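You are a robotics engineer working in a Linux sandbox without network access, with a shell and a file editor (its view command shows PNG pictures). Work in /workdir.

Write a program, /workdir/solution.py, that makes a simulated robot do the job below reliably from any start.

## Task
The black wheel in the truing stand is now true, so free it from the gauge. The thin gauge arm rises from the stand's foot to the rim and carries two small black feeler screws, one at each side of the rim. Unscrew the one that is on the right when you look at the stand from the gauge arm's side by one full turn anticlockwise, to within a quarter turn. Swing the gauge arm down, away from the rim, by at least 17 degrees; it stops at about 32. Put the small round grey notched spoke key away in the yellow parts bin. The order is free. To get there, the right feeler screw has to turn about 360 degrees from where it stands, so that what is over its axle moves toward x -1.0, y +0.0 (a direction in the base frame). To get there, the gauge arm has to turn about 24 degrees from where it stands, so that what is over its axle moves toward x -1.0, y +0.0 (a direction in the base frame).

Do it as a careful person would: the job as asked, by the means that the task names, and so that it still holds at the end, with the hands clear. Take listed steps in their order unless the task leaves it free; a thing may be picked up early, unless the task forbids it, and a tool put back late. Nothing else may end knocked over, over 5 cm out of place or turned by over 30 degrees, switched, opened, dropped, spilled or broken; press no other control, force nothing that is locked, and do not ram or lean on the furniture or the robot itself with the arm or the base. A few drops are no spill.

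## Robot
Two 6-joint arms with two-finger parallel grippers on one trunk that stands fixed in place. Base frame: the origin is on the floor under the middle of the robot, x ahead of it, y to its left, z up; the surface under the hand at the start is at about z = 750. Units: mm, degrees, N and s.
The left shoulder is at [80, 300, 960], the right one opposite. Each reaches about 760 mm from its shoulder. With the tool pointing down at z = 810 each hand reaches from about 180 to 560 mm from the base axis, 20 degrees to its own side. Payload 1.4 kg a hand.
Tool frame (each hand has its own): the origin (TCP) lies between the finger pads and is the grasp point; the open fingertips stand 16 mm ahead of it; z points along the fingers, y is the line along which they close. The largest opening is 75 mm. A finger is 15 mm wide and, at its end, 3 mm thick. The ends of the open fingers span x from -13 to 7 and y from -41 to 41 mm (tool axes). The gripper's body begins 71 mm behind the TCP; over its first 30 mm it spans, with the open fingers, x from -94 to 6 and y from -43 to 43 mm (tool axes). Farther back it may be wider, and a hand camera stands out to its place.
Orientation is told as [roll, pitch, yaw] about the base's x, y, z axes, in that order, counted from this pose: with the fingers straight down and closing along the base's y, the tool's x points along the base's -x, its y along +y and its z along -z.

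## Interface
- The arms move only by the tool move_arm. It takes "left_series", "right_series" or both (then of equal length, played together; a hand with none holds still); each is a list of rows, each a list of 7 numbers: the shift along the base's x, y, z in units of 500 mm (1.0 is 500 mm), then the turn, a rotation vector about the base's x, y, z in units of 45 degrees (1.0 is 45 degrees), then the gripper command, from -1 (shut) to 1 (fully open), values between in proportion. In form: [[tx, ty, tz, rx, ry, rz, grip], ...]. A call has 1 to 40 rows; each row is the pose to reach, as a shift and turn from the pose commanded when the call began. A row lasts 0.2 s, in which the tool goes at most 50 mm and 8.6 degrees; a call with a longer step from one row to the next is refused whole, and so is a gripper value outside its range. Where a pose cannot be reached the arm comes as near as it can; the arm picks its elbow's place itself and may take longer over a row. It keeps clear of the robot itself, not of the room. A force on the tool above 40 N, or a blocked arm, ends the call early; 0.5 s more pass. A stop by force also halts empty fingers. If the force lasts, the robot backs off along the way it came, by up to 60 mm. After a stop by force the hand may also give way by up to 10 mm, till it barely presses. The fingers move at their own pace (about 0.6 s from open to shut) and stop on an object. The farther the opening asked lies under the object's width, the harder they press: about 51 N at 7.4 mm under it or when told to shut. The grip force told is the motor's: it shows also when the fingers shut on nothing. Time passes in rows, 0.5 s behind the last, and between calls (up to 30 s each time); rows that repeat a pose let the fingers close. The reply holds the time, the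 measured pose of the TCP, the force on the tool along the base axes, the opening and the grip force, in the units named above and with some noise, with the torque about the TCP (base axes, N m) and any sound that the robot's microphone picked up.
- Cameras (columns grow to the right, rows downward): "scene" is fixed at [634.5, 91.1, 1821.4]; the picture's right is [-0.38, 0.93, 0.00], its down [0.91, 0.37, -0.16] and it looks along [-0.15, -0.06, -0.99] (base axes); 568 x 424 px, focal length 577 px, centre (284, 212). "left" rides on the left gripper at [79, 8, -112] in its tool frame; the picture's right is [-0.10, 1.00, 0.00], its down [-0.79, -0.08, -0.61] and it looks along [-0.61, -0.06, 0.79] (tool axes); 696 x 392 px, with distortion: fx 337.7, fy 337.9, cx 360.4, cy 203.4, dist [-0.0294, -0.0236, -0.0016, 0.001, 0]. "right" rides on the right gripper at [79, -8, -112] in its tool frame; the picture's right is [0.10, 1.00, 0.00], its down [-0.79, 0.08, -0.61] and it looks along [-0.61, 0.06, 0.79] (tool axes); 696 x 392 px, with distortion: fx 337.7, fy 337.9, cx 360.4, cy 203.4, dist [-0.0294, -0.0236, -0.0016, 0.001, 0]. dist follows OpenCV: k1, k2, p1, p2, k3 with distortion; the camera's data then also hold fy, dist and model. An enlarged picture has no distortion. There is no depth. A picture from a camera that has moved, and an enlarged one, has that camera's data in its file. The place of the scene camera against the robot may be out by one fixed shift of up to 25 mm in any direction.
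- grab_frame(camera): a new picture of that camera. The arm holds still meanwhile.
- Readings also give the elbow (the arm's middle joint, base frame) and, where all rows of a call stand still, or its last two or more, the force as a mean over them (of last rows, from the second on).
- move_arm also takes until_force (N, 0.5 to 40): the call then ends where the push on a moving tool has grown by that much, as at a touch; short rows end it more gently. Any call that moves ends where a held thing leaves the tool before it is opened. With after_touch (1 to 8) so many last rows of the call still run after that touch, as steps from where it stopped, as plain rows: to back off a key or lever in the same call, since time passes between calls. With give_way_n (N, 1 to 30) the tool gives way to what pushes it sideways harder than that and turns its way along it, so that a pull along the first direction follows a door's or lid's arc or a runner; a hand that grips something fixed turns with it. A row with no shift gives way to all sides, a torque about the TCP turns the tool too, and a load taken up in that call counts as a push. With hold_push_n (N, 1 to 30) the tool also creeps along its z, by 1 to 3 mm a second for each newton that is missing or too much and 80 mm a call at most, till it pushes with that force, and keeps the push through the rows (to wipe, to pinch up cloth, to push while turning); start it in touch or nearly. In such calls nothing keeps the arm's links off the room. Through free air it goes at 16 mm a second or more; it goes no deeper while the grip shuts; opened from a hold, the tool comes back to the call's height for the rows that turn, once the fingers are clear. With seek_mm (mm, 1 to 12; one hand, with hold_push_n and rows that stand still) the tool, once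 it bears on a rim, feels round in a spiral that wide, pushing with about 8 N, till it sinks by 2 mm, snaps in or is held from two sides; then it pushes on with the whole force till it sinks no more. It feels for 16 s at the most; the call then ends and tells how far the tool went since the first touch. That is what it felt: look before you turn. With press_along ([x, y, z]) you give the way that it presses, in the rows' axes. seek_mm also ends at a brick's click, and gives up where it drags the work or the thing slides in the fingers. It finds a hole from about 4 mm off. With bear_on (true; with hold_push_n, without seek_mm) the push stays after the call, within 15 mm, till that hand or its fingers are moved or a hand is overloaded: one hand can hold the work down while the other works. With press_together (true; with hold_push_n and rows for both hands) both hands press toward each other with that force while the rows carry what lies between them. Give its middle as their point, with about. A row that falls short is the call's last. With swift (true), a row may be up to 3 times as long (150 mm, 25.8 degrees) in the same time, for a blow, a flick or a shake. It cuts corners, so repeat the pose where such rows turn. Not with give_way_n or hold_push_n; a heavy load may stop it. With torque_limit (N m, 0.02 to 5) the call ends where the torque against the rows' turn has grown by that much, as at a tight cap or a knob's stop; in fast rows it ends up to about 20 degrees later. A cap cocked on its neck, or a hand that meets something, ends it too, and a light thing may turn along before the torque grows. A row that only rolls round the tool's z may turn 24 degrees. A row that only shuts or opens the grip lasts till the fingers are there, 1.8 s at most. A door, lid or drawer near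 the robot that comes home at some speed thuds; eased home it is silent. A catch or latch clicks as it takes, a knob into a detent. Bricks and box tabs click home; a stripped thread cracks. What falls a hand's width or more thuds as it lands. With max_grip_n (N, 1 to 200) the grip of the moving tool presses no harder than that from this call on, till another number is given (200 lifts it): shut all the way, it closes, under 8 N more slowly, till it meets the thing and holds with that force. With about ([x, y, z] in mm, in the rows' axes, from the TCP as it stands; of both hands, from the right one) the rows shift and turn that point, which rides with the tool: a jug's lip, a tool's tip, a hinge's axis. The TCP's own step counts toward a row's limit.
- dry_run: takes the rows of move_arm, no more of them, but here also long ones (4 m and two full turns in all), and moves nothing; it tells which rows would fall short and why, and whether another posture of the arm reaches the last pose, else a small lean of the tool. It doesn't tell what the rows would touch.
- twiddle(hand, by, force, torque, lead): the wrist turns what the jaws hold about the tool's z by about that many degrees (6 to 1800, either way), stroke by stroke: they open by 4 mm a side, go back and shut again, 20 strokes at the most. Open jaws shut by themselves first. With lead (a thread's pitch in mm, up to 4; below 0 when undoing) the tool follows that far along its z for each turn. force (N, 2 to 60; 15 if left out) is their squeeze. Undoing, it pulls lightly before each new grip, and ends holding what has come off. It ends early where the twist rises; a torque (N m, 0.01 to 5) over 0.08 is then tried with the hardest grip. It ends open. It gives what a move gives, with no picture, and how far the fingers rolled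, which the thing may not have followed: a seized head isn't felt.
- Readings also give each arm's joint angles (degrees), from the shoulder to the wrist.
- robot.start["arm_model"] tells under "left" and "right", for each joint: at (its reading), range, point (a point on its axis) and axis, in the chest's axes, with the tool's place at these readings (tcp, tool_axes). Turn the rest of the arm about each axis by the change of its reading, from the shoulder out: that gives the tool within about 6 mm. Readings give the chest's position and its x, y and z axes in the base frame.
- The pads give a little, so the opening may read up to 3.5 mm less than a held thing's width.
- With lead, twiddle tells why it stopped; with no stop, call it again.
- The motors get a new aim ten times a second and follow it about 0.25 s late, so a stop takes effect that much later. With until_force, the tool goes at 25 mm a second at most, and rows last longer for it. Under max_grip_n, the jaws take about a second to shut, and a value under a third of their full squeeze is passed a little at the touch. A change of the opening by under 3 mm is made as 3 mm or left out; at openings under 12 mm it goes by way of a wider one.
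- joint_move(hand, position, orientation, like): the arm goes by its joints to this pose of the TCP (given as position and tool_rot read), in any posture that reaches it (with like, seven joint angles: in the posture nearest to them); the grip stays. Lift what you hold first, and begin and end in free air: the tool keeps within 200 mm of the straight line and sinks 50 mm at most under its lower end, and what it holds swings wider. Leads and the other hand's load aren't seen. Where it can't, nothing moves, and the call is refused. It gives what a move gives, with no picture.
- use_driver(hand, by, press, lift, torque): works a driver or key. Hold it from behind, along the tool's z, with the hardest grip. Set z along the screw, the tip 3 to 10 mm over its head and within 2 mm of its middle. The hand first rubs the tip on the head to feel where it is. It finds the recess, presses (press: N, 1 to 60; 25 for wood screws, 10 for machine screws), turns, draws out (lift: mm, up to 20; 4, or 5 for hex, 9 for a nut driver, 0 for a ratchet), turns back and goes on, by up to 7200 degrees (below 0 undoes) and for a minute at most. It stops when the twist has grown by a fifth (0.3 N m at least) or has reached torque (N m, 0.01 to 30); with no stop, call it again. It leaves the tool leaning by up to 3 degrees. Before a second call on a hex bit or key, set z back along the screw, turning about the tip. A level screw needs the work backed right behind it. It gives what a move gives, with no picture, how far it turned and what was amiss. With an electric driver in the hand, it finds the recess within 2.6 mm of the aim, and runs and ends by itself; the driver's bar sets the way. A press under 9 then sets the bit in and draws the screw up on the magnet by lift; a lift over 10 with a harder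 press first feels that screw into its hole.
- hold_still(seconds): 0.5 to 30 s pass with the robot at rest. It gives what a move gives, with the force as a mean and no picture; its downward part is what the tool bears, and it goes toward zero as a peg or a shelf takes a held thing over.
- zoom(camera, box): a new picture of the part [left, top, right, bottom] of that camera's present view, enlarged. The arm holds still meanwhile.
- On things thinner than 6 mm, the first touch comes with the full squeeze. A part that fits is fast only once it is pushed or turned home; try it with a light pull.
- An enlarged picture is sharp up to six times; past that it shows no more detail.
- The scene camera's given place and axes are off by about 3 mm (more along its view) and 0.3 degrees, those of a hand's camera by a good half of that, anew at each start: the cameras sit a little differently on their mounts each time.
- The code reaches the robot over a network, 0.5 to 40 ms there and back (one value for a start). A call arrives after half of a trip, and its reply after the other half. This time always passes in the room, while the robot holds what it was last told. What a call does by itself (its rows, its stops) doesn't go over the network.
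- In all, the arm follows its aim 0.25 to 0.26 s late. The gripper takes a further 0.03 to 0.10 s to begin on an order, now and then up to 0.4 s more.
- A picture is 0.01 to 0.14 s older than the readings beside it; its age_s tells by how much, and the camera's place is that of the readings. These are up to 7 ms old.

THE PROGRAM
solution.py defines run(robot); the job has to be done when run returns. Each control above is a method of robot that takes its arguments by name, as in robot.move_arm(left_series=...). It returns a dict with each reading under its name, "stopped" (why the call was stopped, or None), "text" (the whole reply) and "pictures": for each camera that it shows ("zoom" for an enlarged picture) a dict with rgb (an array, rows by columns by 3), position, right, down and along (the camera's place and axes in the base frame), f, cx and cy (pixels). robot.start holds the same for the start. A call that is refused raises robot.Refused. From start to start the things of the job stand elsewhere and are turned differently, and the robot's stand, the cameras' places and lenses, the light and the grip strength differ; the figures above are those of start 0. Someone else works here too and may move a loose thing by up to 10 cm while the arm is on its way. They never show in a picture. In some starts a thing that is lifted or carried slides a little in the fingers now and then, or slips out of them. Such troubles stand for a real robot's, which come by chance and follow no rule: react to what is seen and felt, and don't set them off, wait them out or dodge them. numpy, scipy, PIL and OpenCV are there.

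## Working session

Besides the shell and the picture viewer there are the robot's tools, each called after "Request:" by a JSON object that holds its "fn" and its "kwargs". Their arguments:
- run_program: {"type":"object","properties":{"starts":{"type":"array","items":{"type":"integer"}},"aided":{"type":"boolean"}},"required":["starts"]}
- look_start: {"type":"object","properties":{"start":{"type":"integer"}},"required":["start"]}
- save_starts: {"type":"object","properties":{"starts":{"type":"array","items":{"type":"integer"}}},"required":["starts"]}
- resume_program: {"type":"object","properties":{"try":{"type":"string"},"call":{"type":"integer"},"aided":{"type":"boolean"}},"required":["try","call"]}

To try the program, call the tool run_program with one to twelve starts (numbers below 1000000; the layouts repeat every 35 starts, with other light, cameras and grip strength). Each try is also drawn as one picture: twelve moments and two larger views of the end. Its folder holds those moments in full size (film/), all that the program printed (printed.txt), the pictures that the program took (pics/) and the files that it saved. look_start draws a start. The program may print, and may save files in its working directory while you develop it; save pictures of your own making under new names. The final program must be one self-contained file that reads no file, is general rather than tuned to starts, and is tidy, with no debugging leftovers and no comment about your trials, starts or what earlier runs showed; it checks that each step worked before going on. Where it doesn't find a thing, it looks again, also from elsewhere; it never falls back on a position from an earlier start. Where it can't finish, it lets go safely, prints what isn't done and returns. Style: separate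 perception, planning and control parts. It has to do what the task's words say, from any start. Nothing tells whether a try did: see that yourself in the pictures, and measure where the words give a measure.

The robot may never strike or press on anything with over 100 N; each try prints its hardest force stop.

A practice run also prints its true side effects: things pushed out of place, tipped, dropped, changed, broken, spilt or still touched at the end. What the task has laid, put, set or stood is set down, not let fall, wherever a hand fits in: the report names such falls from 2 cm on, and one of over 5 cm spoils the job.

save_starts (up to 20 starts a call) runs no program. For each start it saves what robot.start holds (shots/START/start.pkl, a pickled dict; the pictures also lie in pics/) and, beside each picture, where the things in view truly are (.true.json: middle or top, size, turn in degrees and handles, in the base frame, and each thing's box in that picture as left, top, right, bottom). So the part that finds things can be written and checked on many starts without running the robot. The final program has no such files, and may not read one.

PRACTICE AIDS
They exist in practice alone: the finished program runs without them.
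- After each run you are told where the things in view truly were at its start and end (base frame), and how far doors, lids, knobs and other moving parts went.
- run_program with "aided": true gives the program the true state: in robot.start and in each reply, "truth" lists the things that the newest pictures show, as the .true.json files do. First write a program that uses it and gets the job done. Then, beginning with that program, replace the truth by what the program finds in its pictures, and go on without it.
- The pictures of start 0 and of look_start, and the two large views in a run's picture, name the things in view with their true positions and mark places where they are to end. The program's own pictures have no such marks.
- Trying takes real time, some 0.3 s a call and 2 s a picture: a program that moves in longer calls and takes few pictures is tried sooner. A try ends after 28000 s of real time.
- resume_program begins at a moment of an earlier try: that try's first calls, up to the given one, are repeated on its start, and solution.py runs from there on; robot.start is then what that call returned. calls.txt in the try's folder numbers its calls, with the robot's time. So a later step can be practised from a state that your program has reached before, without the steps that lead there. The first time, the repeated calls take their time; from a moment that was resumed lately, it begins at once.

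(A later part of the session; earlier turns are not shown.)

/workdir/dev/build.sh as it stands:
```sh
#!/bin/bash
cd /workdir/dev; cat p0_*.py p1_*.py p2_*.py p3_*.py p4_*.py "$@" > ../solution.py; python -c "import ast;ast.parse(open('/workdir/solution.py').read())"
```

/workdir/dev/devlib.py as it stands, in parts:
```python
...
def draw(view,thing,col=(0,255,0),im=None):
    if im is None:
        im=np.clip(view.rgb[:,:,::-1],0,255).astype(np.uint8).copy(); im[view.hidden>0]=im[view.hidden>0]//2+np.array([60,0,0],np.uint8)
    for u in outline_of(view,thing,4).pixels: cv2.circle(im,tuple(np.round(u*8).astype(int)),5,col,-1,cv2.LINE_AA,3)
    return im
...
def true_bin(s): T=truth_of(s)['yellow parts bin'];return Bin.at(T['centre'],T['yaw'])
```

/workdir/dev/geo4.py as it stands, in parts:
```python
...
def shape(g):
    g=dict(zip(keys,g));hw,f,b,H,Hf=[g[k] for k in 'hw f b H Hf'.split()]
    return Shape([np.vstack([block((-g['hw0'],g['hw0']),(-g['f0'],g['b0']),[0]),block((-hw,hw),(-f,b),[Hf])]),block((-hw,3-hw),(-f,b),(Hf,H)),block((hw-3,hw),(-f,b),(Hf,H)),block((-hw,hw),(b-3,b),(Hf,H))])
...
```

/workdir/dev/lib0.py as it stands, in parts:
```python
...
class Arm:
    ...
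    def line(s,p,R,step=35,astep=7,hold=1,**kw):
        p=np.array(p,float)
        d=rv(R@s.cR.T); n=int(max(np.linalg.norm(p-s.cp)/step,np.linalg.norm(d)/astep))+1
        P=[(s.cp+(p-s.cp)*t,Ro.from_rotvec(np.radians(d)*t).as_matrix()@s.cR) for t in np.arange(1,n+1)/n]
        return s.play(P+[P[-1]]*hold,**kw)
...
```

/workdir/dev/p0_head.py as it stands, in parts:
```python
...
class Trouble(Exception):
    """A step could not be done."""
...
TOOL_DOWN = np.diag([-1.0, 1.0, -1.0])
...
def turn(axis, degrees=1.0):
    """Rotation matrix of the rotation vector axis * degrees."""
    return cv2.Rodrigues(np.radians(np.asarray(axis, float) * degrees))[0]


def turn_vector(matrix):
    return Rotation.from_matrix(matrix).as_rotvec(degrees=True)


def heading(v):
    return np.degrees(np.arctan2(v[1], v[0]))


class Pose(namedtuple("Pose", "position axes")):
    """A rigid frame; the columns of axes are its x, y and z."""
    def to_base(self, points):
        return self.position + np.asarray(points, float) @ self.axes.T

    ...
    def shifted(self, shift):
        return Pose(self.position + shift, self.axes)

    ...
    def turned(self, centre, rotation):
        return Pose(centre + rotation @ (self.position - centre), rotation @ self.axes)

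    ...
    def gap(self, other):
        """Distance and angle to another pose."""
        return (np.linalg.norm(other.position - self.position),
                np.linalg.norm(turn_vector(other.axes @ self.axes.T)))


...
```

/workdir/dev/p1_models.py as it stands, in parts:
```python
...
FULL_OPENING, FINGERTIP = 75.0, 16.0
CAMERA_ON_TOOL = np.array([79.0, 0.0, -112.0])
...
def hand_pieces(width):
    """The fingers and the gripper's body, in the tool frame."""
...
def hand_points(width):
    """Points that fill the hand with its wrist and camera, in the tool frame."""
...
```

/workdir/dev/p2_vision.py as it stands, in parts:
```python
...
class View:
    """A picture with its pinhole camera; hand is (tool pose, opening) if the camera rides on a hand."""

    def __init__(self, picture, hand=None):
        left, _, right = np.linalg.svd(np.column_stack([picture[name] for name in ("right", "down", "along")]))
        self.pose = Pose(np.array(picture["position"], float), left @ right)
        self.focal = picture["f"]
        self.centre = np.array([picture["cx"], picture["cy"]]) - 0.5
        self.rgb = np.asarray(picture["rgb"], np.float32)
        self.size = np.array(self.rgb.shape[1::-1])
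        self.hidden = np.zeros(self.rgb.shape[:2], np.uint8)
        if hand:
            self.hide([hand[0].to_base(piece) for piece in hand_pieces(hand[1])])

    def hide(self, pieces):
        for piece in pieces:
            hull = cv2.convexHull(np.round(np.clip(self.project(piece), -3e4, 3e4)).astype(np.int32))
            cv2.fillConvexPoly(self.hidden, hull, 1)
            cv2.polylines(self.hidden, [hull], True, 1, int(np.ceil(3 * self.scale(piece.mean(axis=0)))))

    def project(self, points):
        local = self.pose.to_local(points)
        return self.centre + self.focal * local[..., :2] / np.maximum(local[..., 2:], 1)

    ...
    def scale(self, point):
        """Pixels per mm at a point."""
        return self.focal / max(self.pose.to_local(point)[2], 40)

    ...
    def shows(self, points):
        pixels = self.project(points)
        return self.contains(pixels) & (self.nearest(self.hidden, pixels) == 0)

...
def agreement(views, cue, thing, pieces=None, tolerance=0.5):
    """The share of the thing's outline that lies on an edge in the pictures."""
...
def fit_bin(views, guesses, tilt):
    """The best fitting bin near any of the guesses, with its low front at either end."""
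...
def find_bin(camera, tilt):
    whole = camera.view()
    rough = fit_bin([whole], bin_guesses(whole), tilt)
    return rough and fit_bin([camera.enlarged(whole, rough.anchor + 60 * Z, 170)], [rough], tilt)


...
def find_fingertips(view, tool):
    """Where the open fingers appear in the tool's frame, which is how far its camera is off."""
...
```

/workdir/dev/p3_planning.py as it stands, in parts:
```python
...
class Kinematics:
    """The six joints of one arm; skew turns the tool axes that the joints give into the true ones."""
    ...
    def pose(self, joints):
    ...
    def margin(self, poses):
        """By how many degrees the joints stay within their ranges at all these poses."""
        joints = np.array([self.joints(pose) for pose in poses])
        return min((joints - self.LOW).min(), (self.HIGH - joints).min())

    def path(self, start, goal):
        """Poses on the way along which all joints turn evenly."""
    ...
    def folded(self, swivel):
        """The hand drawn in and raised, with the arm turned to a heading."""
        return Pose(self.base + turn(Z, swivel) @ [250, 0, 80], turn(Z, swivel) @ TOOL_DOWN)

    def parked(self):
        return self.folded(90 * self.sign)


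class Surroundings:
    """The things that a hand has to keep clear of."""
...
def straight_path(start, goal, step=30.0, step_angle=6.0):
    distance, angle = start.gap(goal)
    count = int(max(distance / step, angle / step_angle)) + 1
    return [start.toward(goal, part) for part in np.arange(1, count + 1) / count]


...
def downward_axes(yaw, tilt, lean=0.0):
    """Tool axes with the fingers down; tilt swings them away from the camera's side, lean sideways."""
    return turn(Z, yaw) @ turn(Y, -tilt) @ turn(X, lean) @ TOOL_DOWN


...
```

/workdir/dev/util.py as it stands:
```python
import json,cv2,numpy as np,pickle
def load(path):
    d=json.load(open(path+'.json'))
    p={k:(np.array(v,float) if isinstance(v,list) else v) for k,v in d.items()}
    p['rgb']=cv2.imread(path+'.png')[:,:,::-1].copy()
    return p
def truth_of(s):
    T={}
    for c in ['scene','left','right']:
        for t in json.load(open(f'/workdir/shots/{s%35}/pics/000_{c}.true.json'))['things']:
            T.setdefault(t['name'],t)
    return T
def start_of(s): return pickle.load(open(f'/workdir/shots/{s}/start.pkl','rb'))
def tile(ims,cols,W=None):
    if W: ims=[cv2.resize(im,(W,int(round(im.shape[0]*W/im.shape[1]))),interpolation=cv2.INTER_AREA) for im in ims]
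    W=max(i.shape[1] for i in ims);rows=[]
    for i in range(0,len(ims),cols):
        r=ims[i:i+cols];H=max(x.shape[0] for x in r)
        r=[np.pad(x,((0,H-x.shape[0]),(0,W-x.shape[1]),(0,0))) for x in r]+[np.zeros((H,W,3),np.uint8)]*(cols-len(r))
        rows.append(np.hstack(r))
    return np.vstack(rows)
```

```bash
cd /workdir/dev; cat > p4_control.py <<'E'
# ======================================================================================
# Control
# ======================================================================================

class Camera:
    """A camera of the robot, giving pictures without distortion."""

    def __init__(self, robot, name):
        self.robot, self.name = robot, name
        self.size = np.array(np.shape(robot.start["pictures"][name]["rgb"])[1::-1])

    def _take(self, box):
        return View(self.robot.zoom(camera=self.name, box=box)["pictures"]["zoom"], box)

    def view(self):
        return self._take([0, 0, *self.size.tolist()])

    def enlarged(self, earlier, point, radius):
        """A picture of a radius (mm) round a point, aimed by an earlier view from the same place."""
        shrink = (earlier.box[2] - earlier.box[0]) / earlier.size[0]
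        centre = earlier.box[:2] + shrink * earlier.project(point)
        half = self.size / 2 * np.clip(2 * radius * shrink * earlier.scale(point) / self.size[1], 1 / 6, 1)
        centre = np.clip(centre, half, self.size - half)
        return self._take([int(round(value)) for value in np.r_[centre - half, centre + half]])


class Arm(Camera):
    """One arm with its gripper and camera. Its joints are soft, so the command leads them by their friction."""

    FRICTION = np.array([0.12, 0.65, 0.3, 0.25, 0.18, 0.2])

    def __init__(self, robot, name, sign):
        super().__init__(robot, name)
        self.kinematics = Kinematics(sign)
        self._read(robot.start)
        self.command, self.opening = self.pose, FULL_OPENING
        self.camera_error = np.zeros(3)

    def _read(self, reply):
        rotation = Rotation.from_euler("xyz", reply[f"{self.name}_tool_rot"], degrees=True).as_matrix()
        self.pose = Pose(np.array(reply[f"{self.name}_position"], float), rotation @ TOOL_DOWN @ self.kinematics.skew)
        self.width = reply[f"{self.name}_width"]
        self.reply = reply

    def _take(self, box):
        view = super()._take(box)
        axes = self.pose.axes
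        view.pose = view.pose.turned(self.pose.position, axes @ self.kinematics.skew @ axes.T)
        view.pose = view.pose.shifted(-axes @ self.camera_error)
        view.hide([self.pose.to_base(piece) for piece in hand_pieces(self.width)])
        return view

    def calibrate_camera(self):
        self.camera_error += find_fingertips(self.view(), self.pose)

    def align(self, seen, true_axes):
        """Correct the tool's axes by a thing whose true axes are known; gives that thing, corrected too."""
        rotation = true_axes @ seen.pose.axes.T
        change = self.pose.axes.T @ rotation @ self.pose.axes
        if np.linalg.norm(turn_vector(self.kinematics.skew @ change)) > 12:
            return seen
        self.kinematics.skew = self.kinematics.skew @ change
        self.pose, self.command = (Pose(pose.position, pose.axes @ change) for pose in (self.pose, self.command))
        return seen._replace(pose=seen.pose.turned(self.pose.position, rotation))

    def _play(self, commands):
        for first in range(0, len(commands), 40):
            batch = commands[first:first + 40]
            rows = [np.r_[(pose.position - self.command.position) / 500,
                          turn_vector(pose.axes @ self.command.axes.T) / 45,
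                          2 * self.opening / FULL_OPENING - 1].tolist() for pose in batch]
            reply = self.robot.move_arm(**{f"{self.name}_series": rows})
            self._read(reply)
            self.command = self.pose if reply["stopped"] else batch[-1]
            if reply["stopped"]:
                raise Trouble(f"the {self.name} arm was stopped: {reply['stopped']}")

    def follow(self, path):
        joints = np.array([self.kinematics.joints(pose) for pose in [self.pose] + path])
        lead, commands = np.zeros(6), [self.command]
        for step, aim in zip(np.diff(joints, axis=0), joints[1:]):
            lead = np.clip(lead + 8 * step, -self.FRICTION, self.FRICTION)
            commands += straight_path(commands[-1], self.kinematics.pose(aim + lead), 48, 8.4)
        self._play(commands[1:] + commands[-1:])

    def move(self, goal, step=25.0):
        self.follow(straight_path(self.pose, goal, step))

    def settle(self, goal):
        """Make up for what the soft joints leave of a move through free air."""
        aim = self.kinematics.joints(goal)
        for _ in range(3):
            if self.pose.gap(goal)[0] < 1.2:
                return
            present = self.kinematics.joints(self.pose)
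            way, lead = np.sign(aim - present), self.kinematics.joints(self.command) - present
            lead = np.where(np.abs(aim - present) > 0.05, way * np.maximum(way * lead, self.FRICTION), lead / 2)
            command = self.kinematics.pose(aim + lead)
            self._play(straight_path(self.command, command) + [command])

    def jump(self, goal):
        """Go by the robot's own joint motion, which also tells exactly what is commanded."""
        rotation = Rotation.from_matrix(goal.axes @ self.kinematics.skew.T @ TOOL_DOWN)
        self._read(self.robot.joint_move(hand=self.name, position=goal.position.tolist(),
                                         orientation=rotation.as_euler("xyz", degrees=True).tolist()))
        self.command = goal

    def set_opening(self, opening):
        self.opening = opening
        self._play([self.command] * 4)


E
python - <<'E'
s=open('/workdir/dev/p2_vision.py').read()
s=s.replace('''    """A picture with its pinhole camera; hand is (tool pose, opening) if the camera rides on a hand."""

    def __init__(self, picture, hand=None):
''','''    """A picture with its pinhole camera; box is the part of the camera's whole view that it shows."""

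    def __init__(self, picture, box=(0, 0, 0, 0)):
        self.box = np.array(box, float)
''').replace('''        if hand:
            self.hide([hand[0].to_base(piece) for piece in hand_pieces(hand[1])])
''','')
open('/workdir/dev/p2_vision.py','w').write(s)
E
cat > dbg.py <<'E'
import pickle
np.set_printoptions(precision=1,suppress=True,linewidth=170)
def truth(r):
    return {t['name']:t for t in r['truth']} if isinstance(r['truth'],list) else {t['name']:t for t in r['truth']['things']}
LOG=open('log.txt','w')
def log(*a): print(*a,file=LOG,flush=True)
SHOTS=[]
def keep(tag,view,arm):
    SHOTS.append(dict(tag=tag,pose=tuple(view.pose),focal=view.focal,centre=view.centre,rgb=view.rgb.astype(np.uint8),hidden=view.hidden,box=view.box,tool=tuple(arm.pose),width=arm.width));pickle.dump(SHOTS,open('shots.pkl','wb'))
E
cat > e5.py <<'E'
def run(robot):
    T=truth(robot.start);L,R=Arm(robot,'left',1),Arm(robot,'right',-1);sc=Camera(robot,'scene')
    for a in (L,R):
        a.calibrate_camera();log(a.camera_error);a.move(a.pose.shifted(120*Z));a.jump(a.kinematics.parked())
    b=find_bin(sc,.3);t=T['yellow parts bin'];log(b.anchor,heading(b.pose.axes[:,0]),t)
    keep('binscene',sc.enlarged(sc.view(),b.anchor+60*Z,170),L)
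    S=Surroundings([b])
    for d,tilt,aside in ((400,15,0),(330,30,40),(330,30,-50),(280,10,0)):
        axes=downward_axes(heading(b.anchor-L.kinematics.base)+aside,tilt);g=Pose(b.anchor+60*Z-axes@(CAMERA_ON_TOOL+d*turn(Y,-22)@Z),axes)
        if L.kinematics.margin([g])<1 or g.position[1]<130: log('skip',d);continue
        L.follow(L.kinematics.path(L.pose,g));keep('bin',L.view(),L)
    if T['yellow parts bin']['yaw']!=108: return
    L.follow(L.kinematics.path(L.pose,L.kinematics.folded(0)));L.set_opening(40)
    for axes,p in ((np.column_stack([-Y,-Z,X]),[470,230,1150]),(np.column_stack([Z,-Y,X]),[470,230,1150]),(np.column_stack([-Z,Y,X]),[470,230,1150])):
        g=Pose(np.array(p,float),axes)
        if L.kinematics.margin([g])<1: log('skip',axes);continue
        L.follow(L.kinematics.path(L.pose,g));w=sc.view();keep('hand',sc.enlarged(w,L.pose.to_base([0,0,-90]),125),L)
E
./build.sh dbg.py e5.py
```

```text
(no output)
```

Request:
{"fn": "run_program", "kwargs": {"starts": [22,7], "aided": true}}

```text
start 22: the program crashed; ended at 2 s after 3 calls; force stops 0; side effects: none; picture: runs/009_start22/film.png
truly, at the start (base frame, mm): right feeler screw middle [664.0, -7.0, 1020.0], turned to -0.0 degrees (shut 2160.0, open -1440.0); gauge arm middle [737.0, 53.0, 916.0], turned to 0.5 degrees (shut 0.0, open 32.0); round spoke key middle [472.0, 197.0, 753.0], turned -125.0 degrees; yellow parts bin middle [600.0, 346.0, 812.0], turned 108.0 degrees; axle washer middle [549.0, 293.0, 755.0], turned 108.0 degrees; axle washer middle [543.0, 359.0, 755.0], turned 108.0 degrees; axle washer middle [570.0, 324.0, 755.0], turned 108.0 degrees; axle washer middle [596.0, 357.0, 755.0], turned 108.0 degrees; left feeler screw middle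 [663.0, 87.0, 1025.0], turned to 0.0 degrees (shut 2160.0, open -1440.0); narrow clear bag middle [744.0, 176.0, 772.0]; spoke nipple middle [680.0, 39.0, 1019.0], turned to -40.0 degrees (shut 720.0, open -900.0); spoke nipple middle [702.0, 44.0, 981.0], turned to -15.0 degrees (shut 720.0, open -900.0); thick cardboard core middle [799.0, -210.0, 787.0], turned -90.0 degrees
truly, at the end (base frame, mm): right feeler screw middle [664.0, -7.0, 1020.0], turned to -0.0 degrees (shut 2160.0, open -1440.0); gauge arm middle [737.0, 53.0, 916.0], turned to 0.5 degrees (shut 0.0, open 32.0); round spoke key middle [472.0, 197.0, 753.0], turned -125.0 degrees; yellow parts bin middle [600.0, 346.0, 812.0], turned 108.0 degrees; axle washer middle [549.0, 293.0, 755.0], turned 108.0 degrees; axle washer middle [543.0, 359.0, 755.0], turned 108.0 degrees; axle washer middle [570.0, 324.0, 755.0], turned 108.0 degrees; axle washer middle [596.0, 357.0, 755.0], turned 108.0 degrees; left feeler screw middle [663.0, 87.0, 1025.0], turned to 0.0 degrees (shut 2160.0, open -1440.0); spoke nipple middle [734.0, -371.0, 809.0], turned to 0.0 degrees (shut 720.0, open -900.0); spoke nipple middle [680.0, 39.0, 1019.0], turned to -40.0 degrees (shut 720.0, open -900.0); spoke nipple middle [702.0, 44.0, 981.0], turned to -15.0 degrees (shut 720.0, open -900.0); thick cardboard core middle [799.0, -210.0, 787.0], turned -90.0 degrees; narrow clear bag middle [744.0, 176.0, 772.0]
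truly, parts that move: right feeler screw turns from 2160 (shut) to -1440 (open) degrees: -0 at the start, -0 to -0 on the way, -0 at the end; gauge arm turns from 0 (shut) to 32 (open) degrees: 0.5 at the start, 0.5 to 0.5 on the way, 0.5 at the end; left feeler screw turns from 2160 (shut) to -1440 (open) degrees: 0 at the start, 0 to 0 on the way, 0 at the end; spoke nipple turns from 720 (shut) to -900 (open) degrees: -40 at the start, -40 to -40 on the way, -40 at the end; spoke nipple turns from 720 (shut) to -900 (open) degrees: -15 at the start, -15 to -15 on the way, -15 at the end; spoke nipple turns from 720 (shut) to -900 (open) degrees: 0 at the start, 0 to 0 on the way, 0 at the end
Traceback (most recent call last):
  File "solution.py", line 963, in run
    a.calibrate_camera();log(a.camera_error);a.move(a.pose.shifted(120*Z));a.jump(a.kinematics.parked())
                                                                           ~~~~~~^^^^^^^^^^^^^^^^^^^^^^^
  File "solution.py", line 942, in jump
    self._read(self.robot.joint_move(hand=self.name, position=goal.position.tolist(),
               ~~~~~~~~~~~~~~~~~~~~~^^^^^^^^^^^^^^^^^^^^^^^^^^^^^^^^^^^^^^^^^^^^^^^^^
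Refused: it found no way there; nothing moved

start 7: the program crashed; ended at 2 s after 3 calls; force stops 0; side effects: none; picture: runs/009_start7/film.png
truly, at the start (base frame, mm): right feeler screw middle [614.0, -7.0, 1020.0], turned to -0.0 degrees (shut 2160.0, open -1440.0); gauge arm middle [687.0, 53.0, 916.0], turned to 0.5 degrees (shut 0.0, open 32.0); round spoke key middle [419.0, 144.0, 753.0], turned -142.0 degrees; yellow parts bin middle [556.0, 321.0, 812.0], turned -83.0 degrees; axle washer middle [557.0, 309.0, 755.0], turned -83.0 degrees; axle washer middle [589.0, 337.0, 755.0], turned -83.0 degrees; axle washer middle [609.0, 297.0, 755.0], turned -83.0 degrees; axle washer middle [617.0, 363.0, 755.0], turned -83.0 degrees; left feeler screw middle [613.0, 87.0, 1025.0], turned to 0.0 degrees (shut 2160.0, open -1440.0); narrow clear bag middle [694.0, 176.0, 772.0]; spoke nipple middle [652.0, 44.0, 981.0], turned to -15.0 degrees (shut 720.0, open -900.0); thick cardboard core middle [749.0, -210.0, 787.0], turned -90.0 degrees; spoke nipple middle [682.0, 42.0, 950.0], turned to -190.0 degrees (shut 720.0, open -900.0)
truly, at the end (base frame, mm): right feeler screw middle [614.0, -7.0, 1020.0], turned to -0.0 degrees (shut 2160.0, open -1440.0); gauge arm middle [687.0, 53.0, 916.0], turned to 0.5 degrees (shut 0.0, open 32.0); round spoke key middle [419.0, 144.0, 753.0], turned -142.0 degrees; yellow parts bin middle [556.0, 321.0, 812.0], turned -83.0 degrees; axle washer middle [557.0, 309.0, 755.0], turned -83.0 degrees; left feeler screw middle [613.0, 87.0, 1025.0], turned to 0.0 degrees (shut 2160.0, open -1440.0); axle washer middle [589.0, 337.0, 755.0], turned -83.0 degrees; axle washer middle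 [609.0, 297.0, 755.0], turned -83.0 degrees; axle washer middle [617.0, 363.0, 755.0], turned -83.0 degrees; spoke nipple middle [652.0, 44.0, 981.0], turned to -15.0 degrees (shut 720.0, open -900.0); thick cardboard core middle [749.0, -210.0, 787.0], turned -90.0 degrees; spoke nipple middle [682.0, 42.0, 950.0], turned to -190.0 degrees (shut 720.0, open -900.0); narrow clear bag middle [694.0, 176.0, 772.0]; left handwheel middle [806.0, 190.0, 1106.0], turned to 0.0 degrees (shut 540.0, open -5400.0)
truly, parts that move: right feeler screw turns from 2160 (shut) to -1440 (open) degrees: -0 at the start, -0 to -0 on the way, -0 at the end; gauge arm turns from 0 (shut) to 32 (open) degrees: 0.5 at the start, 0.5 to 0.5 on the way, 0.5 at the end; left feeler screw turns from 2160 (shut) to -1440 (open) degrees: 0 at the start, 0 to 0 on the way, 0 at the end; spoke nipple turns from 720 (shut) to -900 (open) degrees: -15 at the start, -15 to -15 on the way, -15 at the end; spoke nipple turns from 720 (shut) to -900 (open) degrees: -190 at the start, -190 to -190 on the way, -190 at the end; left handwheel turns from 540 (shut) to -5400 (open) degrees: 0 at the start, 0 to 0 on the way, 0 at the end
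Traceback (most recent call last):
  File "solution.py", line 963, in run
    a.calibrate_camera();log(a.camera_error);a.move(a.pose.shifted(120*Z));a.jump(a.kinematics.parked())
                                                                           ~~~~~~^^^^^^^^^^^^^^^^^^^^^^^
  File "solution.py", line 942, in jump
    self._read(self.robot.joint_move(hand=self.name, position=goal.position.tolist(),
               ~~~~~~~~~~~~~~~~~~~~~^^^^^^^^^^^^^^^^^^^^^^^^^^^^^^^^^^^^^^^^^^^^^^^^^
Refused: it found no way there; nothing moved
```

```bash
cd /workdir/dev; python - <<'E'
exec(open('/workdir/dev/devlib.py').read())
k=Kinematics(1)
for r,z,t in ((250,80,0),(250,70,0),(250,40,0),(280,80,15),(300,80,25),(250,80,15)):
    print(r,z,t,k.joints(Pose(k.base+[r,0,z],downward_axes(0,t))))
E
```

```text
250 80 0 [-0.   6.2 84.3 89.5 90.  -0. ]
250 70 0 [-0.   5.7 87.2 87.1 90.  -0. ]
250 40 0 [-0.   4.9 95.  80.2 90.  -0. ]
280 80 15 [-0.  -1.  91.1 74.9 90.  -0. ]
300 80 25 [-0.  -6.1 97.5 63.6 90.  -0. ]
250 80 15 [-0.  -7.5 97.1 75.4 90.  -0. ]
```

```bash
cd /workdir/dev; python - <<'E'
s=open('p3_planning.py').read()
s=s.replace("turn(Z, swivel) @ [250, 0, 80], turn(Z, swivel) @ TOOL_DOWN)","turn(Z, swivel) @ [270, 0, 80], downward_axes(swivel, 12))")
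open('p3_planning.py','w').write(s)
E
./build.sh dbg.py e5.py
```

```text
(no output)
```

Request:
{"fn": "run_program", "kwargs": {"starts": [22,7], "aided": true}}

```text
start 22: the program ran to its end; ended at 30 s after 22 calls; force stops 0; side effects: none; picture: runs/010_start22/film.png
truly, at the start (base frame, mm): right feeler screw middle [664.0, -7.0, 1020.0], turned to -0.0 degrees (shut 2160.0, open -1440.0); gauge arm middle [737.0, 53.0, 916.0], turned to 0.5 degrees (shut 0.0, open 32.0); round spoke key middle [472.0, 197.0, 753.0], turned -125.0 degrees; yellow parts bin middle [600.0, 346.0, 812.0], turned 108.0 degrees; axle washer middle [549.0, 293.0, 755.0], turned 108.0 degrees; axle washer middle [543.0, 359.0, 755.0], turned 108.0 degrees; axle washer middle [570.0, 324.0, 755.0], turned 108.0 degrees; axle washer middle [596.0, 357.0, 755.0], turned 108.0 degrees; left feeler screw middle [663.0, 87.0, 1025.0], turned to 0.0 degrees (shut 2160.0, open -1440.0); narrow clear bag middle [744.0, 176.0, 772.0]; spoke nipple middle [680.0, 39.0, 1019.0], turned to -40.0 degrees (shut 720.0, open -900.0); spoke nipple middle [702.0, 44.0, 981.0], turned to -15.0 degrees (shut 720.0, open -900.0); thick cardboard core middle [799.0, -210.0, 787.0], turned -90.0 degrees
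truly, at the end (base frame, mm): right feeler screw middle [664.0, -7.0, 1020.0], turned to -0.0 degrees (shut 2160.0, open -1440.0); gauge arm middle [737.0, 53.0, 916.0], turned to 0.5 degrees (shut 0.0, open 32.0); round spoke key middle [472.0, 197.0, 753.0], turned -125.0 degrees; yellow parts bin middle [600.0, 346.0, 812.0], turned 108.0 degrees; left feeler screw middle [663.0, 87.0, 1025.0], turned to 0.0 degrees (shut 2160.0, open -1440.0); spoke nipple middle [680.0, 39.0, 1019.0], turned to -40.0 degrees (shut 720.0, open -900.0); left handwheel middle [856.0, 190.0, 1106.0], turned to 0.0 degrees (shut 540.0, open -5400.0); left axle cup middle [856.0, 116.0, 1102.0], slid to 0.0 (shut 3.0, open -30.0); axle washer middle [549.0, 293.0, 755.0], turned 108.0 degrees; axle washer middle [570.0, 324.0, 755.0], turned 108.0 degrees; axle washer middle [543.0, 359.0, 755.0], turned 108.0 degrees
truly, parts that move: right feeler screw turns from 2160 (shut) to -1440 (open) degrees: -0 at the start, -0 to -0 on the way, -0 at the end; gauge arm turns from 0 (shut) to 32 (open) degrees: 0.5 at the start, 0.5 to 0.5 on the way, 0.5 at the end; left feeler screw turns from 2160 (shut) to -1440 (open) degrees: 0 at the start, 0 to 0 on the way, 0 at the end; spoke nipple turns from 720 (shut) to -900 (open) degrees: -40 at the start, -40 to -40 on the way, -40 at the end; spoke nipple turns from 720 (shut) to -900 (open) degrees: -15 at the start, -15 to -15 on the way, -15 at the end; spoke nipple turns from 720 (shut) to -900 (open) degrees: 0 at the start, 0 to 0 on the way, 0 at the end; spoke nipple turns from 720 (shut) to -900 (open) degrees: 0 at the start, -40 to 0 on the way, -40 at the end; spoke nipple turns from 720 (shut) to -900 (open) degrees: 0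 at the start, 0 to 0 on the way, 0 at the end

start 7: the program ran to its end; ended at 22 s after 18 calls; force stops 0; side effects: none; picture: runs/010_start7/film.png
truly, at the start (base frame, mm): right feeler screw middle [614.0, -7.0, 1020.0], turned to -0.0 degrees (shut 2160.0, open -1440.0); gauge arm middle [687.0, 53.0, 916.0], turned to 0.5 degrees (shut 0.0, open 32.0); round spoke key middle [419.0, 144.0, 753.0], turned -142.0 degrees; yellow parts bin middle [556.0, 321.0, 812.0], turned -83.0 degrees; axle washer middle [557.0, 309.0, 755.0], turned -83.0 degrees; axle washer middle [589.0, 337.0, 755.0], turned -83.0 degrees; axle washer middle [609.0, 297.0, 755.0], turned -83.0 degrees; axle washer middle [617.0, 363.0, 755.0], turned -83.0 degrees; left feeler screw middle [613.0, 87.0, 1025.0], turned to 0.0 degrees (shut 2160.0, open -1440.0); narrow clear bag middle [694.0, 176.0, 772.0]; spoke nipple middle [652.0, 44.0, 981.0], turned to -15.0 degrees (shut 720.0, open -900.0); thick cardboard core middle [749.0, -210.0, 787.0], turned -90.0 degrees; spoke nipple middle [682.0, 42.0, 950.0], turned to -190.0 degrees (shut 720.0, open -900.0)
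truly, at the end (base frame, mm): right feeler screw middle [614.0, -7.0, 1020.0], turned to -0.0 degrees (shut 2160.0, open -1440.0); gauge arm middle [687.0, 53.0, 916.0], turned to 0.5 degrees (shut 0.0, open 32.0); round spoke key middle [419.0, 144.0, 753.0], turned -142.0 degrees; yellow parts bin middle [556.0, 321.0, 812.0], turned -83.0 degrees; axle washer middle [557.0, 309.0, 755.0], turned -83.0 degrees; axle washer middle [589.0, 337.0, 755.0], turned -83.0 degrees; axle washer middle [609.0, 297.0, 755.0], turned -83.0 degrees; axle washer middle [617.0, 363.0, 755.0], turned -83.0 degrees; left feeler screw middle [613.0, 87.0, 1025.0], turned to 0.0 degrees (shut 2160.0, open -1440.0); narrow clear bag middle [694.0, 176.0, 772.0]; spoke nipple middle [652.0, 44.0, 981.0], turned to -15.0 degrees (shut 720.0, open -900.0); spoke nipple middle [682.0, 42.0, 950.0], turned to -190.0 degrees (shut 720.0, open -900.0); spoke nipple middle [718.0, 46.0, 926.0], turned to -55.0 degrees (shut 720.0, open -900.0); left handwheel middle [806.0, 190.0, 1106.0], turned to 0.0 degrees (shut 540.0, open -5400.0); spoke nipple middle [758.0, 43.0, 911.0], turned to -30.0 degrees (shut 720.0, open -900.0); left axle cup middle [806.0, 116.0, 1102.0], slid to 0.0 (shut 3.0, open -30.0)
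truly, parts that move: right feeler screw turns from 2160 (shut) to -1440 (open) degrees: -0 at the start, -0 to -0 on the way, -0 at the end; gauge arm turns from 0 (shut) to 32 (open) degrees: 0.5 at the start, 0.5 to 0.5 on the way, 0.5 at the end; left feeler screw turns from 2160 (shut) to -1440 (open) degrees: 0 at the start, 0 to 0 on the way, 0 at the end; spoke nipple turns from 720 (shut) to -900 (open) degrees: -15 at the start, -15 to -15 on the way, -15 at the end; spoke nipple turns from 720 (shut) to -900 (open) degrees: -190 at the start, -190 to -190 on the way, -190 at the end; left handwheel turns from 540 (shut) to -5400 (open) degrees: 0 at the start, 0 to 0 on the way, 0 at the end; spoke nipple turns from 720 (shut) to -900 (open) degrees: -15 at the start, -15 to -15 on the way, -15 at the end; spoke nipple turns from 720 (shut) to -900 (open) degrees: 0 at the start, 0 to 0 on the way, 0 at the end
```

```bash
cd /workdir/dev; cat ../runs/010_start*/log.txt; cat >> devlib.py <<'E'
def shots(d):
    out=[]
    for s in pickle.load(open(d+'/shots.pkl','rb')):
        P=Pose(*s['pose']);v=View(dict(position=P.position,right=P.axes[:,0],down=P.axes[:,1],along=P.axes[:,2],f=s['focal'],cx=s['centre'][0]+.5,cy=s['centre'][1]+.5,rgb=s['rgb']),s['box']);v.hidden=s['hidden']
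        v.tag,v.tool,v.width=s['tag'],Pose(*s['tool']),s['width'];out.append(v)
    return out
E
python - <<'E'
exec(open('/workdir/dev/devlib.py').read())
ims=[];H=[]
for s in (22,7):
    for v in shots(f'../runs/010_start{s}'):
        if v.tag=='bin':
            b=fit_bin([v],[true_bin(s)],3);print(s,b and (b.anchor-true_bin(s).anchor,turn_vector(b.pose.axes@true_bin(s).pose.axes.T),agreement([v],'yellow',b,tolerance=1.5)))
            ims.append(draw(v,b or true_bin(s),(255,0,0)))
        if v.tag=='hand':
            im=cv2.resize(v.rgb[:,:,::-1].astype(np.uint8),None,fx=1.45,fy=1.45,interpolation=cv2.INTER_CUBIC)
            for u in v.project(v.tool.to_base(hand_points(v.width)))*1.45: cv2.circle(im,tuple(np.round(u).astype(int)),1,(0,255,0),-1)
            H.append(im)
cv2.imwrite('t.png',tile(ims,3,560));cv2.imwrite('t2.png',tile(H,2))
E
```

```text
[ 0.5 -1.  -0.8]
[ 1.7  0.8 -0.1]
[623.2 356.6 756.2] -71.73529929008566 {'name': 'yellow parts bin', 'centre': [600.0, 346.0, 812.0], 'size': [150.0, 235.0, 125.0], 'yaw': 108.0, 'tilt': 0, 'foot_top_z': [750.0, 875.0], 'handles': [[709.0, 382.0, 815.0]]}
skip 400
skip 280
skip [[ 0. -0.  1.]
 [ 0. -1.  0.]
 [ 1. -0.  0.]]
[-2.   0.1 -0.6]
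[-0.7  0.6  0.5]
[565.2 315.3 754.8] -83.05211373513546 {'name': 'yellow parts bin', 'centre': [556.0, 321.0, 812.0], 'size': [150.0, 235.0, 125.0], 'yaw': -83.0, 'tilt': 0, 'foot_top_z': [750.0, 875.0], 'handles': [[442.0, 308.0, 815.0]]}
22 (array([-14.6,  10.2, -11.3]), array([  -5.8,    1.5, -178.8]), np.float32(0.73981094))
22 (array([-14.4, -18.1, -12.6]), array([-4.6,  4.7,  1. ]), np.float32(0.6949765))
7 (array([ 9.2, -5.5,  3.8]), array([-1.2, -0.9,  1.1]), np.float32(0.82323235))
7 (array([ 8.3, -6.4, -3.5]), array([-1.9, -1.5,  0.7]), np.float32(0.8804348))
7 (array([ 8.5, -0.1,  5.7]), array([-1.4, -2.4,  1.5]), np.float32(0.84444445))
7 (array([ 7. , -3.4,  1.4]), array([-0.2, -1.6,  1.1]), np.float32(0.97790056))
```

View /workdir/dev/t.png

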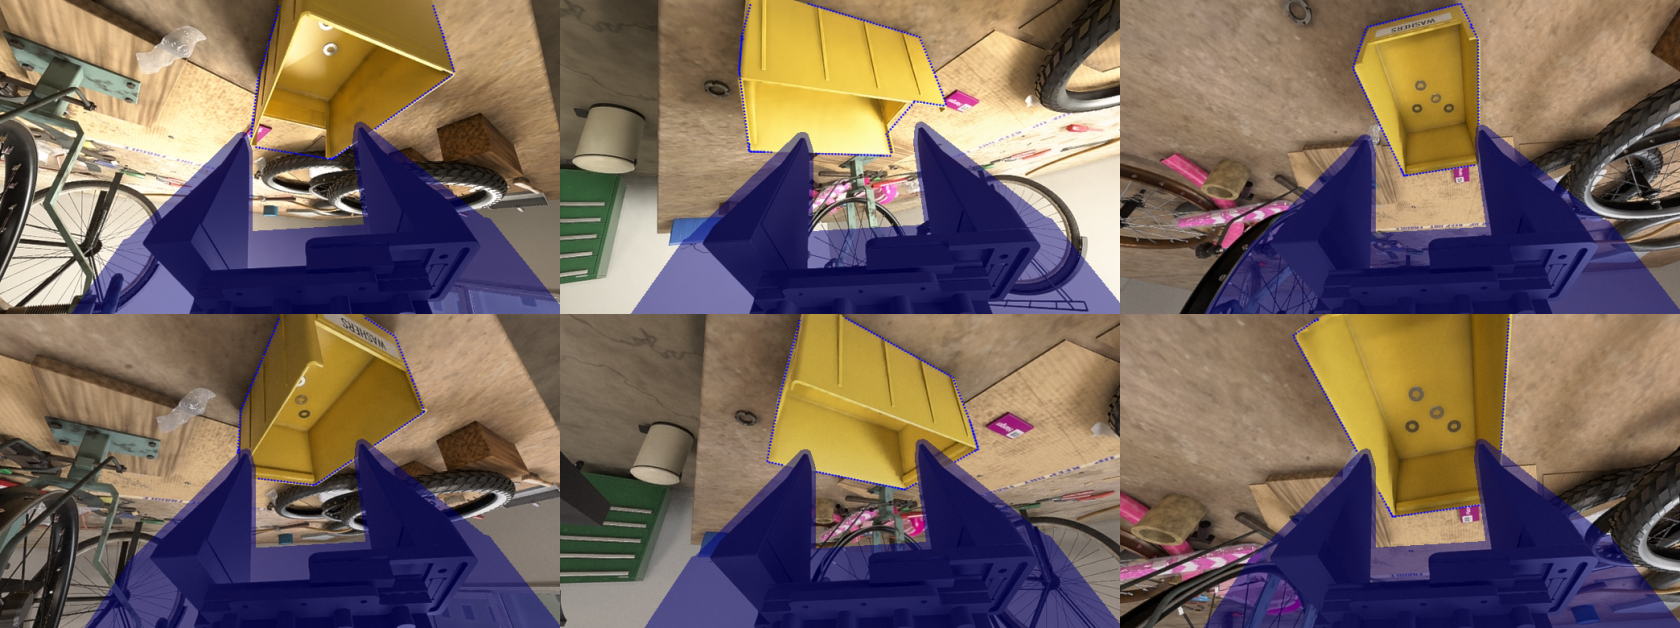

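View /workdir/dev/t2.png

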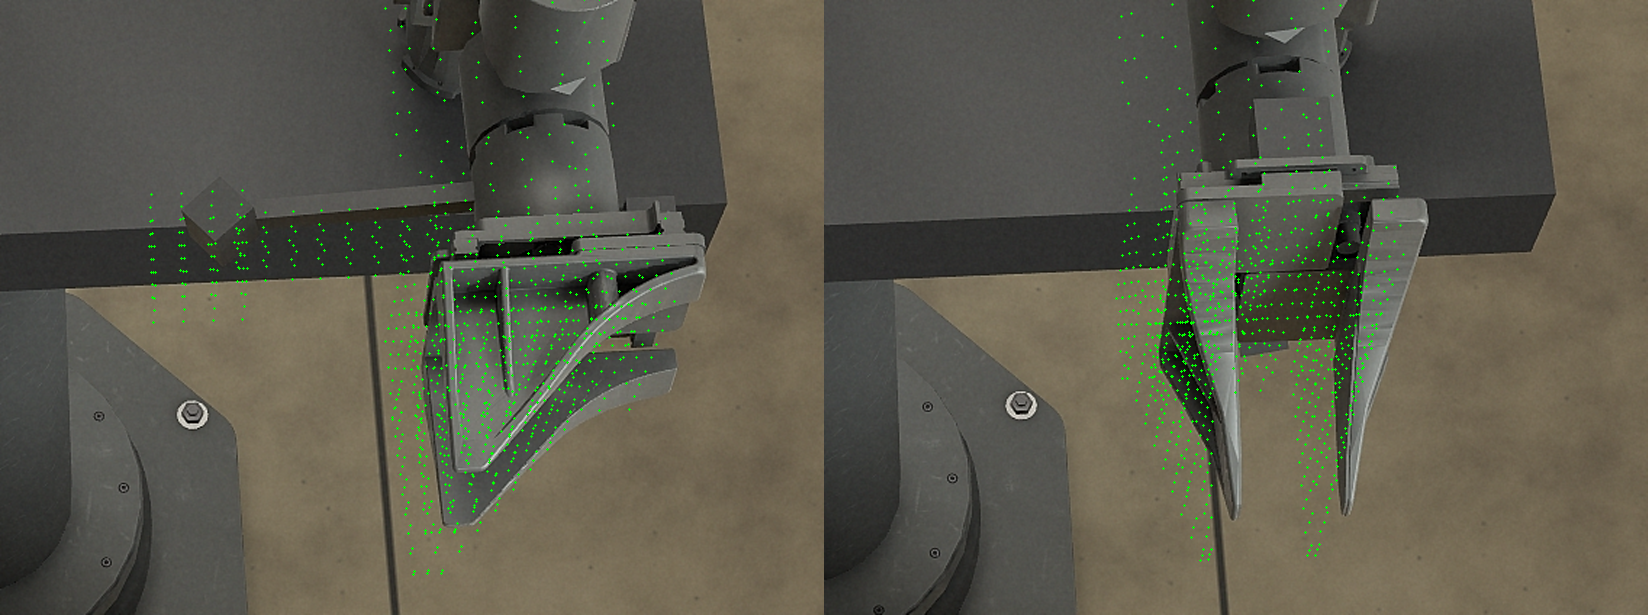

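```bash
cd /workdir/dev; python - <<'E'
exec(open('/workdir/dev/devlib.py').read())
V=[v for v in shots('../runs/010_start22') if v.tag=='hand']
# align the tool on fingertip corners seen in the side picture (pixels of the 1.45x picture)
from scipy.optimize import least_squares
v=V[0];up=1 if v.tool.axes[2,1]>0 else -1
P=np.array([[5.5,up*23,16],[-5.5,up*23,16],[5.5,-up*20,16],[-5.5,-up*20,16]]);U=np.array([[455,469],[485,468],[443,524],[474,523]])/1.45
v2=V[1];P2=np.array([[0,21.5,16],[0,-21.5,16]]);U2=np.array([[1236-824,518],[1346-824,515]])/1.45
if v2.project(v2.tool.to_base(P2))[0,0]>v2.project(v2.tool.to_base(P2))[1,0]: P2=P2[::-1]
def T(v,x): return v.tool.turned(v.tool.position,turn(x[3:6])).shifted(x[:3])
def res(x): return np.r_[(v.project(T(v,x).to_base(P))-U).ravel(),x[:3]/15,x[3:]/2]
x=least_squares(res,np.zeros(6)).x;print(x)
def res2(x): return np.r_[(v2.project(T(v2,x).to_base(P2))-U2).ravel(),x[:3]/15,x[3:]/2]
x2=least_squares(res2,np.r_[x[:3],0,0,0]).x;print(x2)
ims=[]
for vv,xx,a,fixed,rng in ((v,x,0,0,(-110,110)),(v2,x2,1,-85,(-70,70))):
    t=T(vv,xx);k=3.5;A=np.arange(rng[0],rng[1],1/k);Zs=np.arange(-190,25,1/k);g=np.zeros((len(Zs),len(A),3));g[...,a]=A;g[...,2]=Zs[:,None];g[...,1-a]=fixed
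    u=vv.project(t.to_base(g)).astype(np.float32);im=cv2.remap(np.clip(vv.rgb[:,:,::-1]*1.6,0,255).astype(np.uint8),u[...,0],u[...,1],cv2.INTER_CUBIC)
    for c in range(-100,101,20): cv2.line(im,(int((c-rng[0])*k),0),(int((c-rng[0])*k),999),(0,200,0),1);cv2.putText(im,str(c),(int((c-rng[0])*k)+2,745),0,.4,(0,0,255))
    for c in range(-180,21,20): cv2.line(im,(0,int((c+190)*k)),(999,int((c+190)*k)),(0,200,0),1);cv2.putText(im,str(c),(0,int((c+190)*k)-2),0,.4,(0,0,255))
    ims.append(im)
cv2.imwrite('t2.png',np.hstack(ims))
E
```

```text
[-12.2   9.8  22.4   0.5  -5.5  -0.3]
[-9.5 12.1 12.1 -0.  -0.1 -0.8]
```

View /workdir/dev/t2.png

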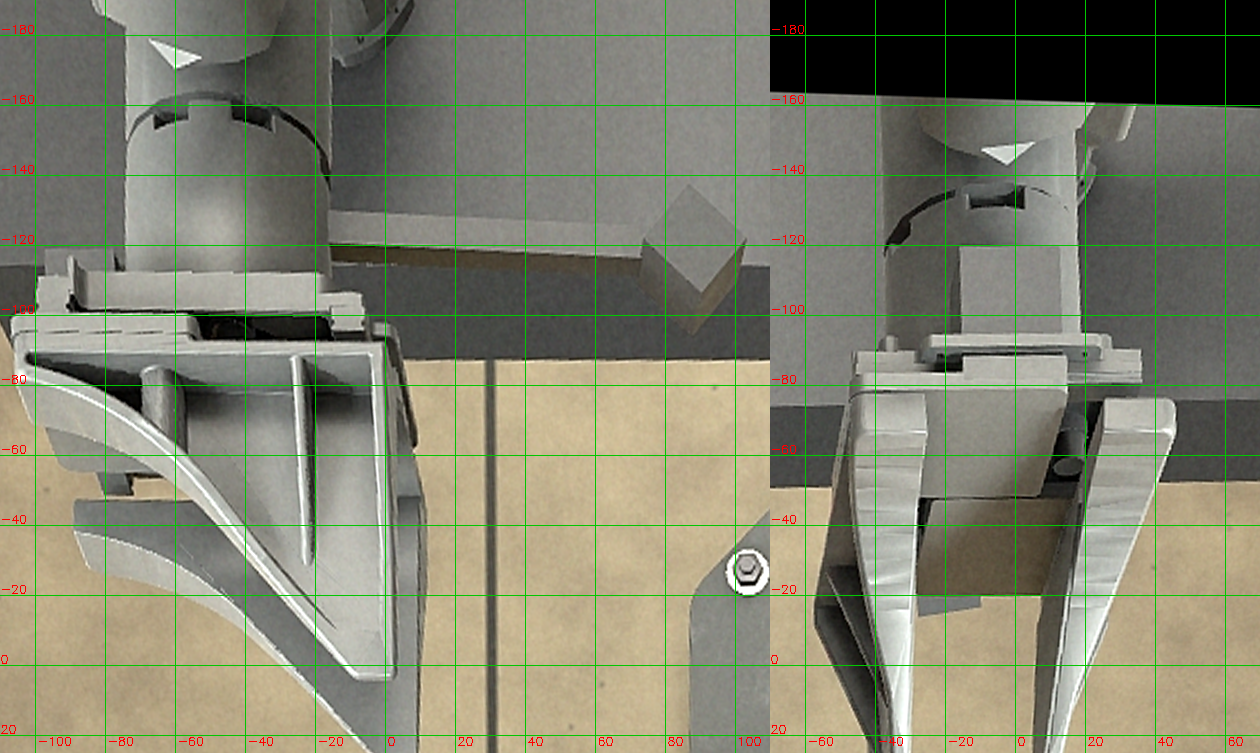

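```bash
cd /workdir/dev; python - <<'E'
exec(open('/workdir/dev/devlib.py').read())
V=[v for s in (22,7) for v in shots(f'../runs/010_start{s}') if v.tag=='bin']
cv2.imwrite('t.png',tile([cv2.resize(v.rgb[:240,190:590,::-1].astype(np.uint8),None,fx=2,fy=2,interpolation=cv2.INTER_CUBIC) for v in [V[0],V[1],V[2],V[3],V[4],V[5]]],2))
E
```

```text
(no output)
```

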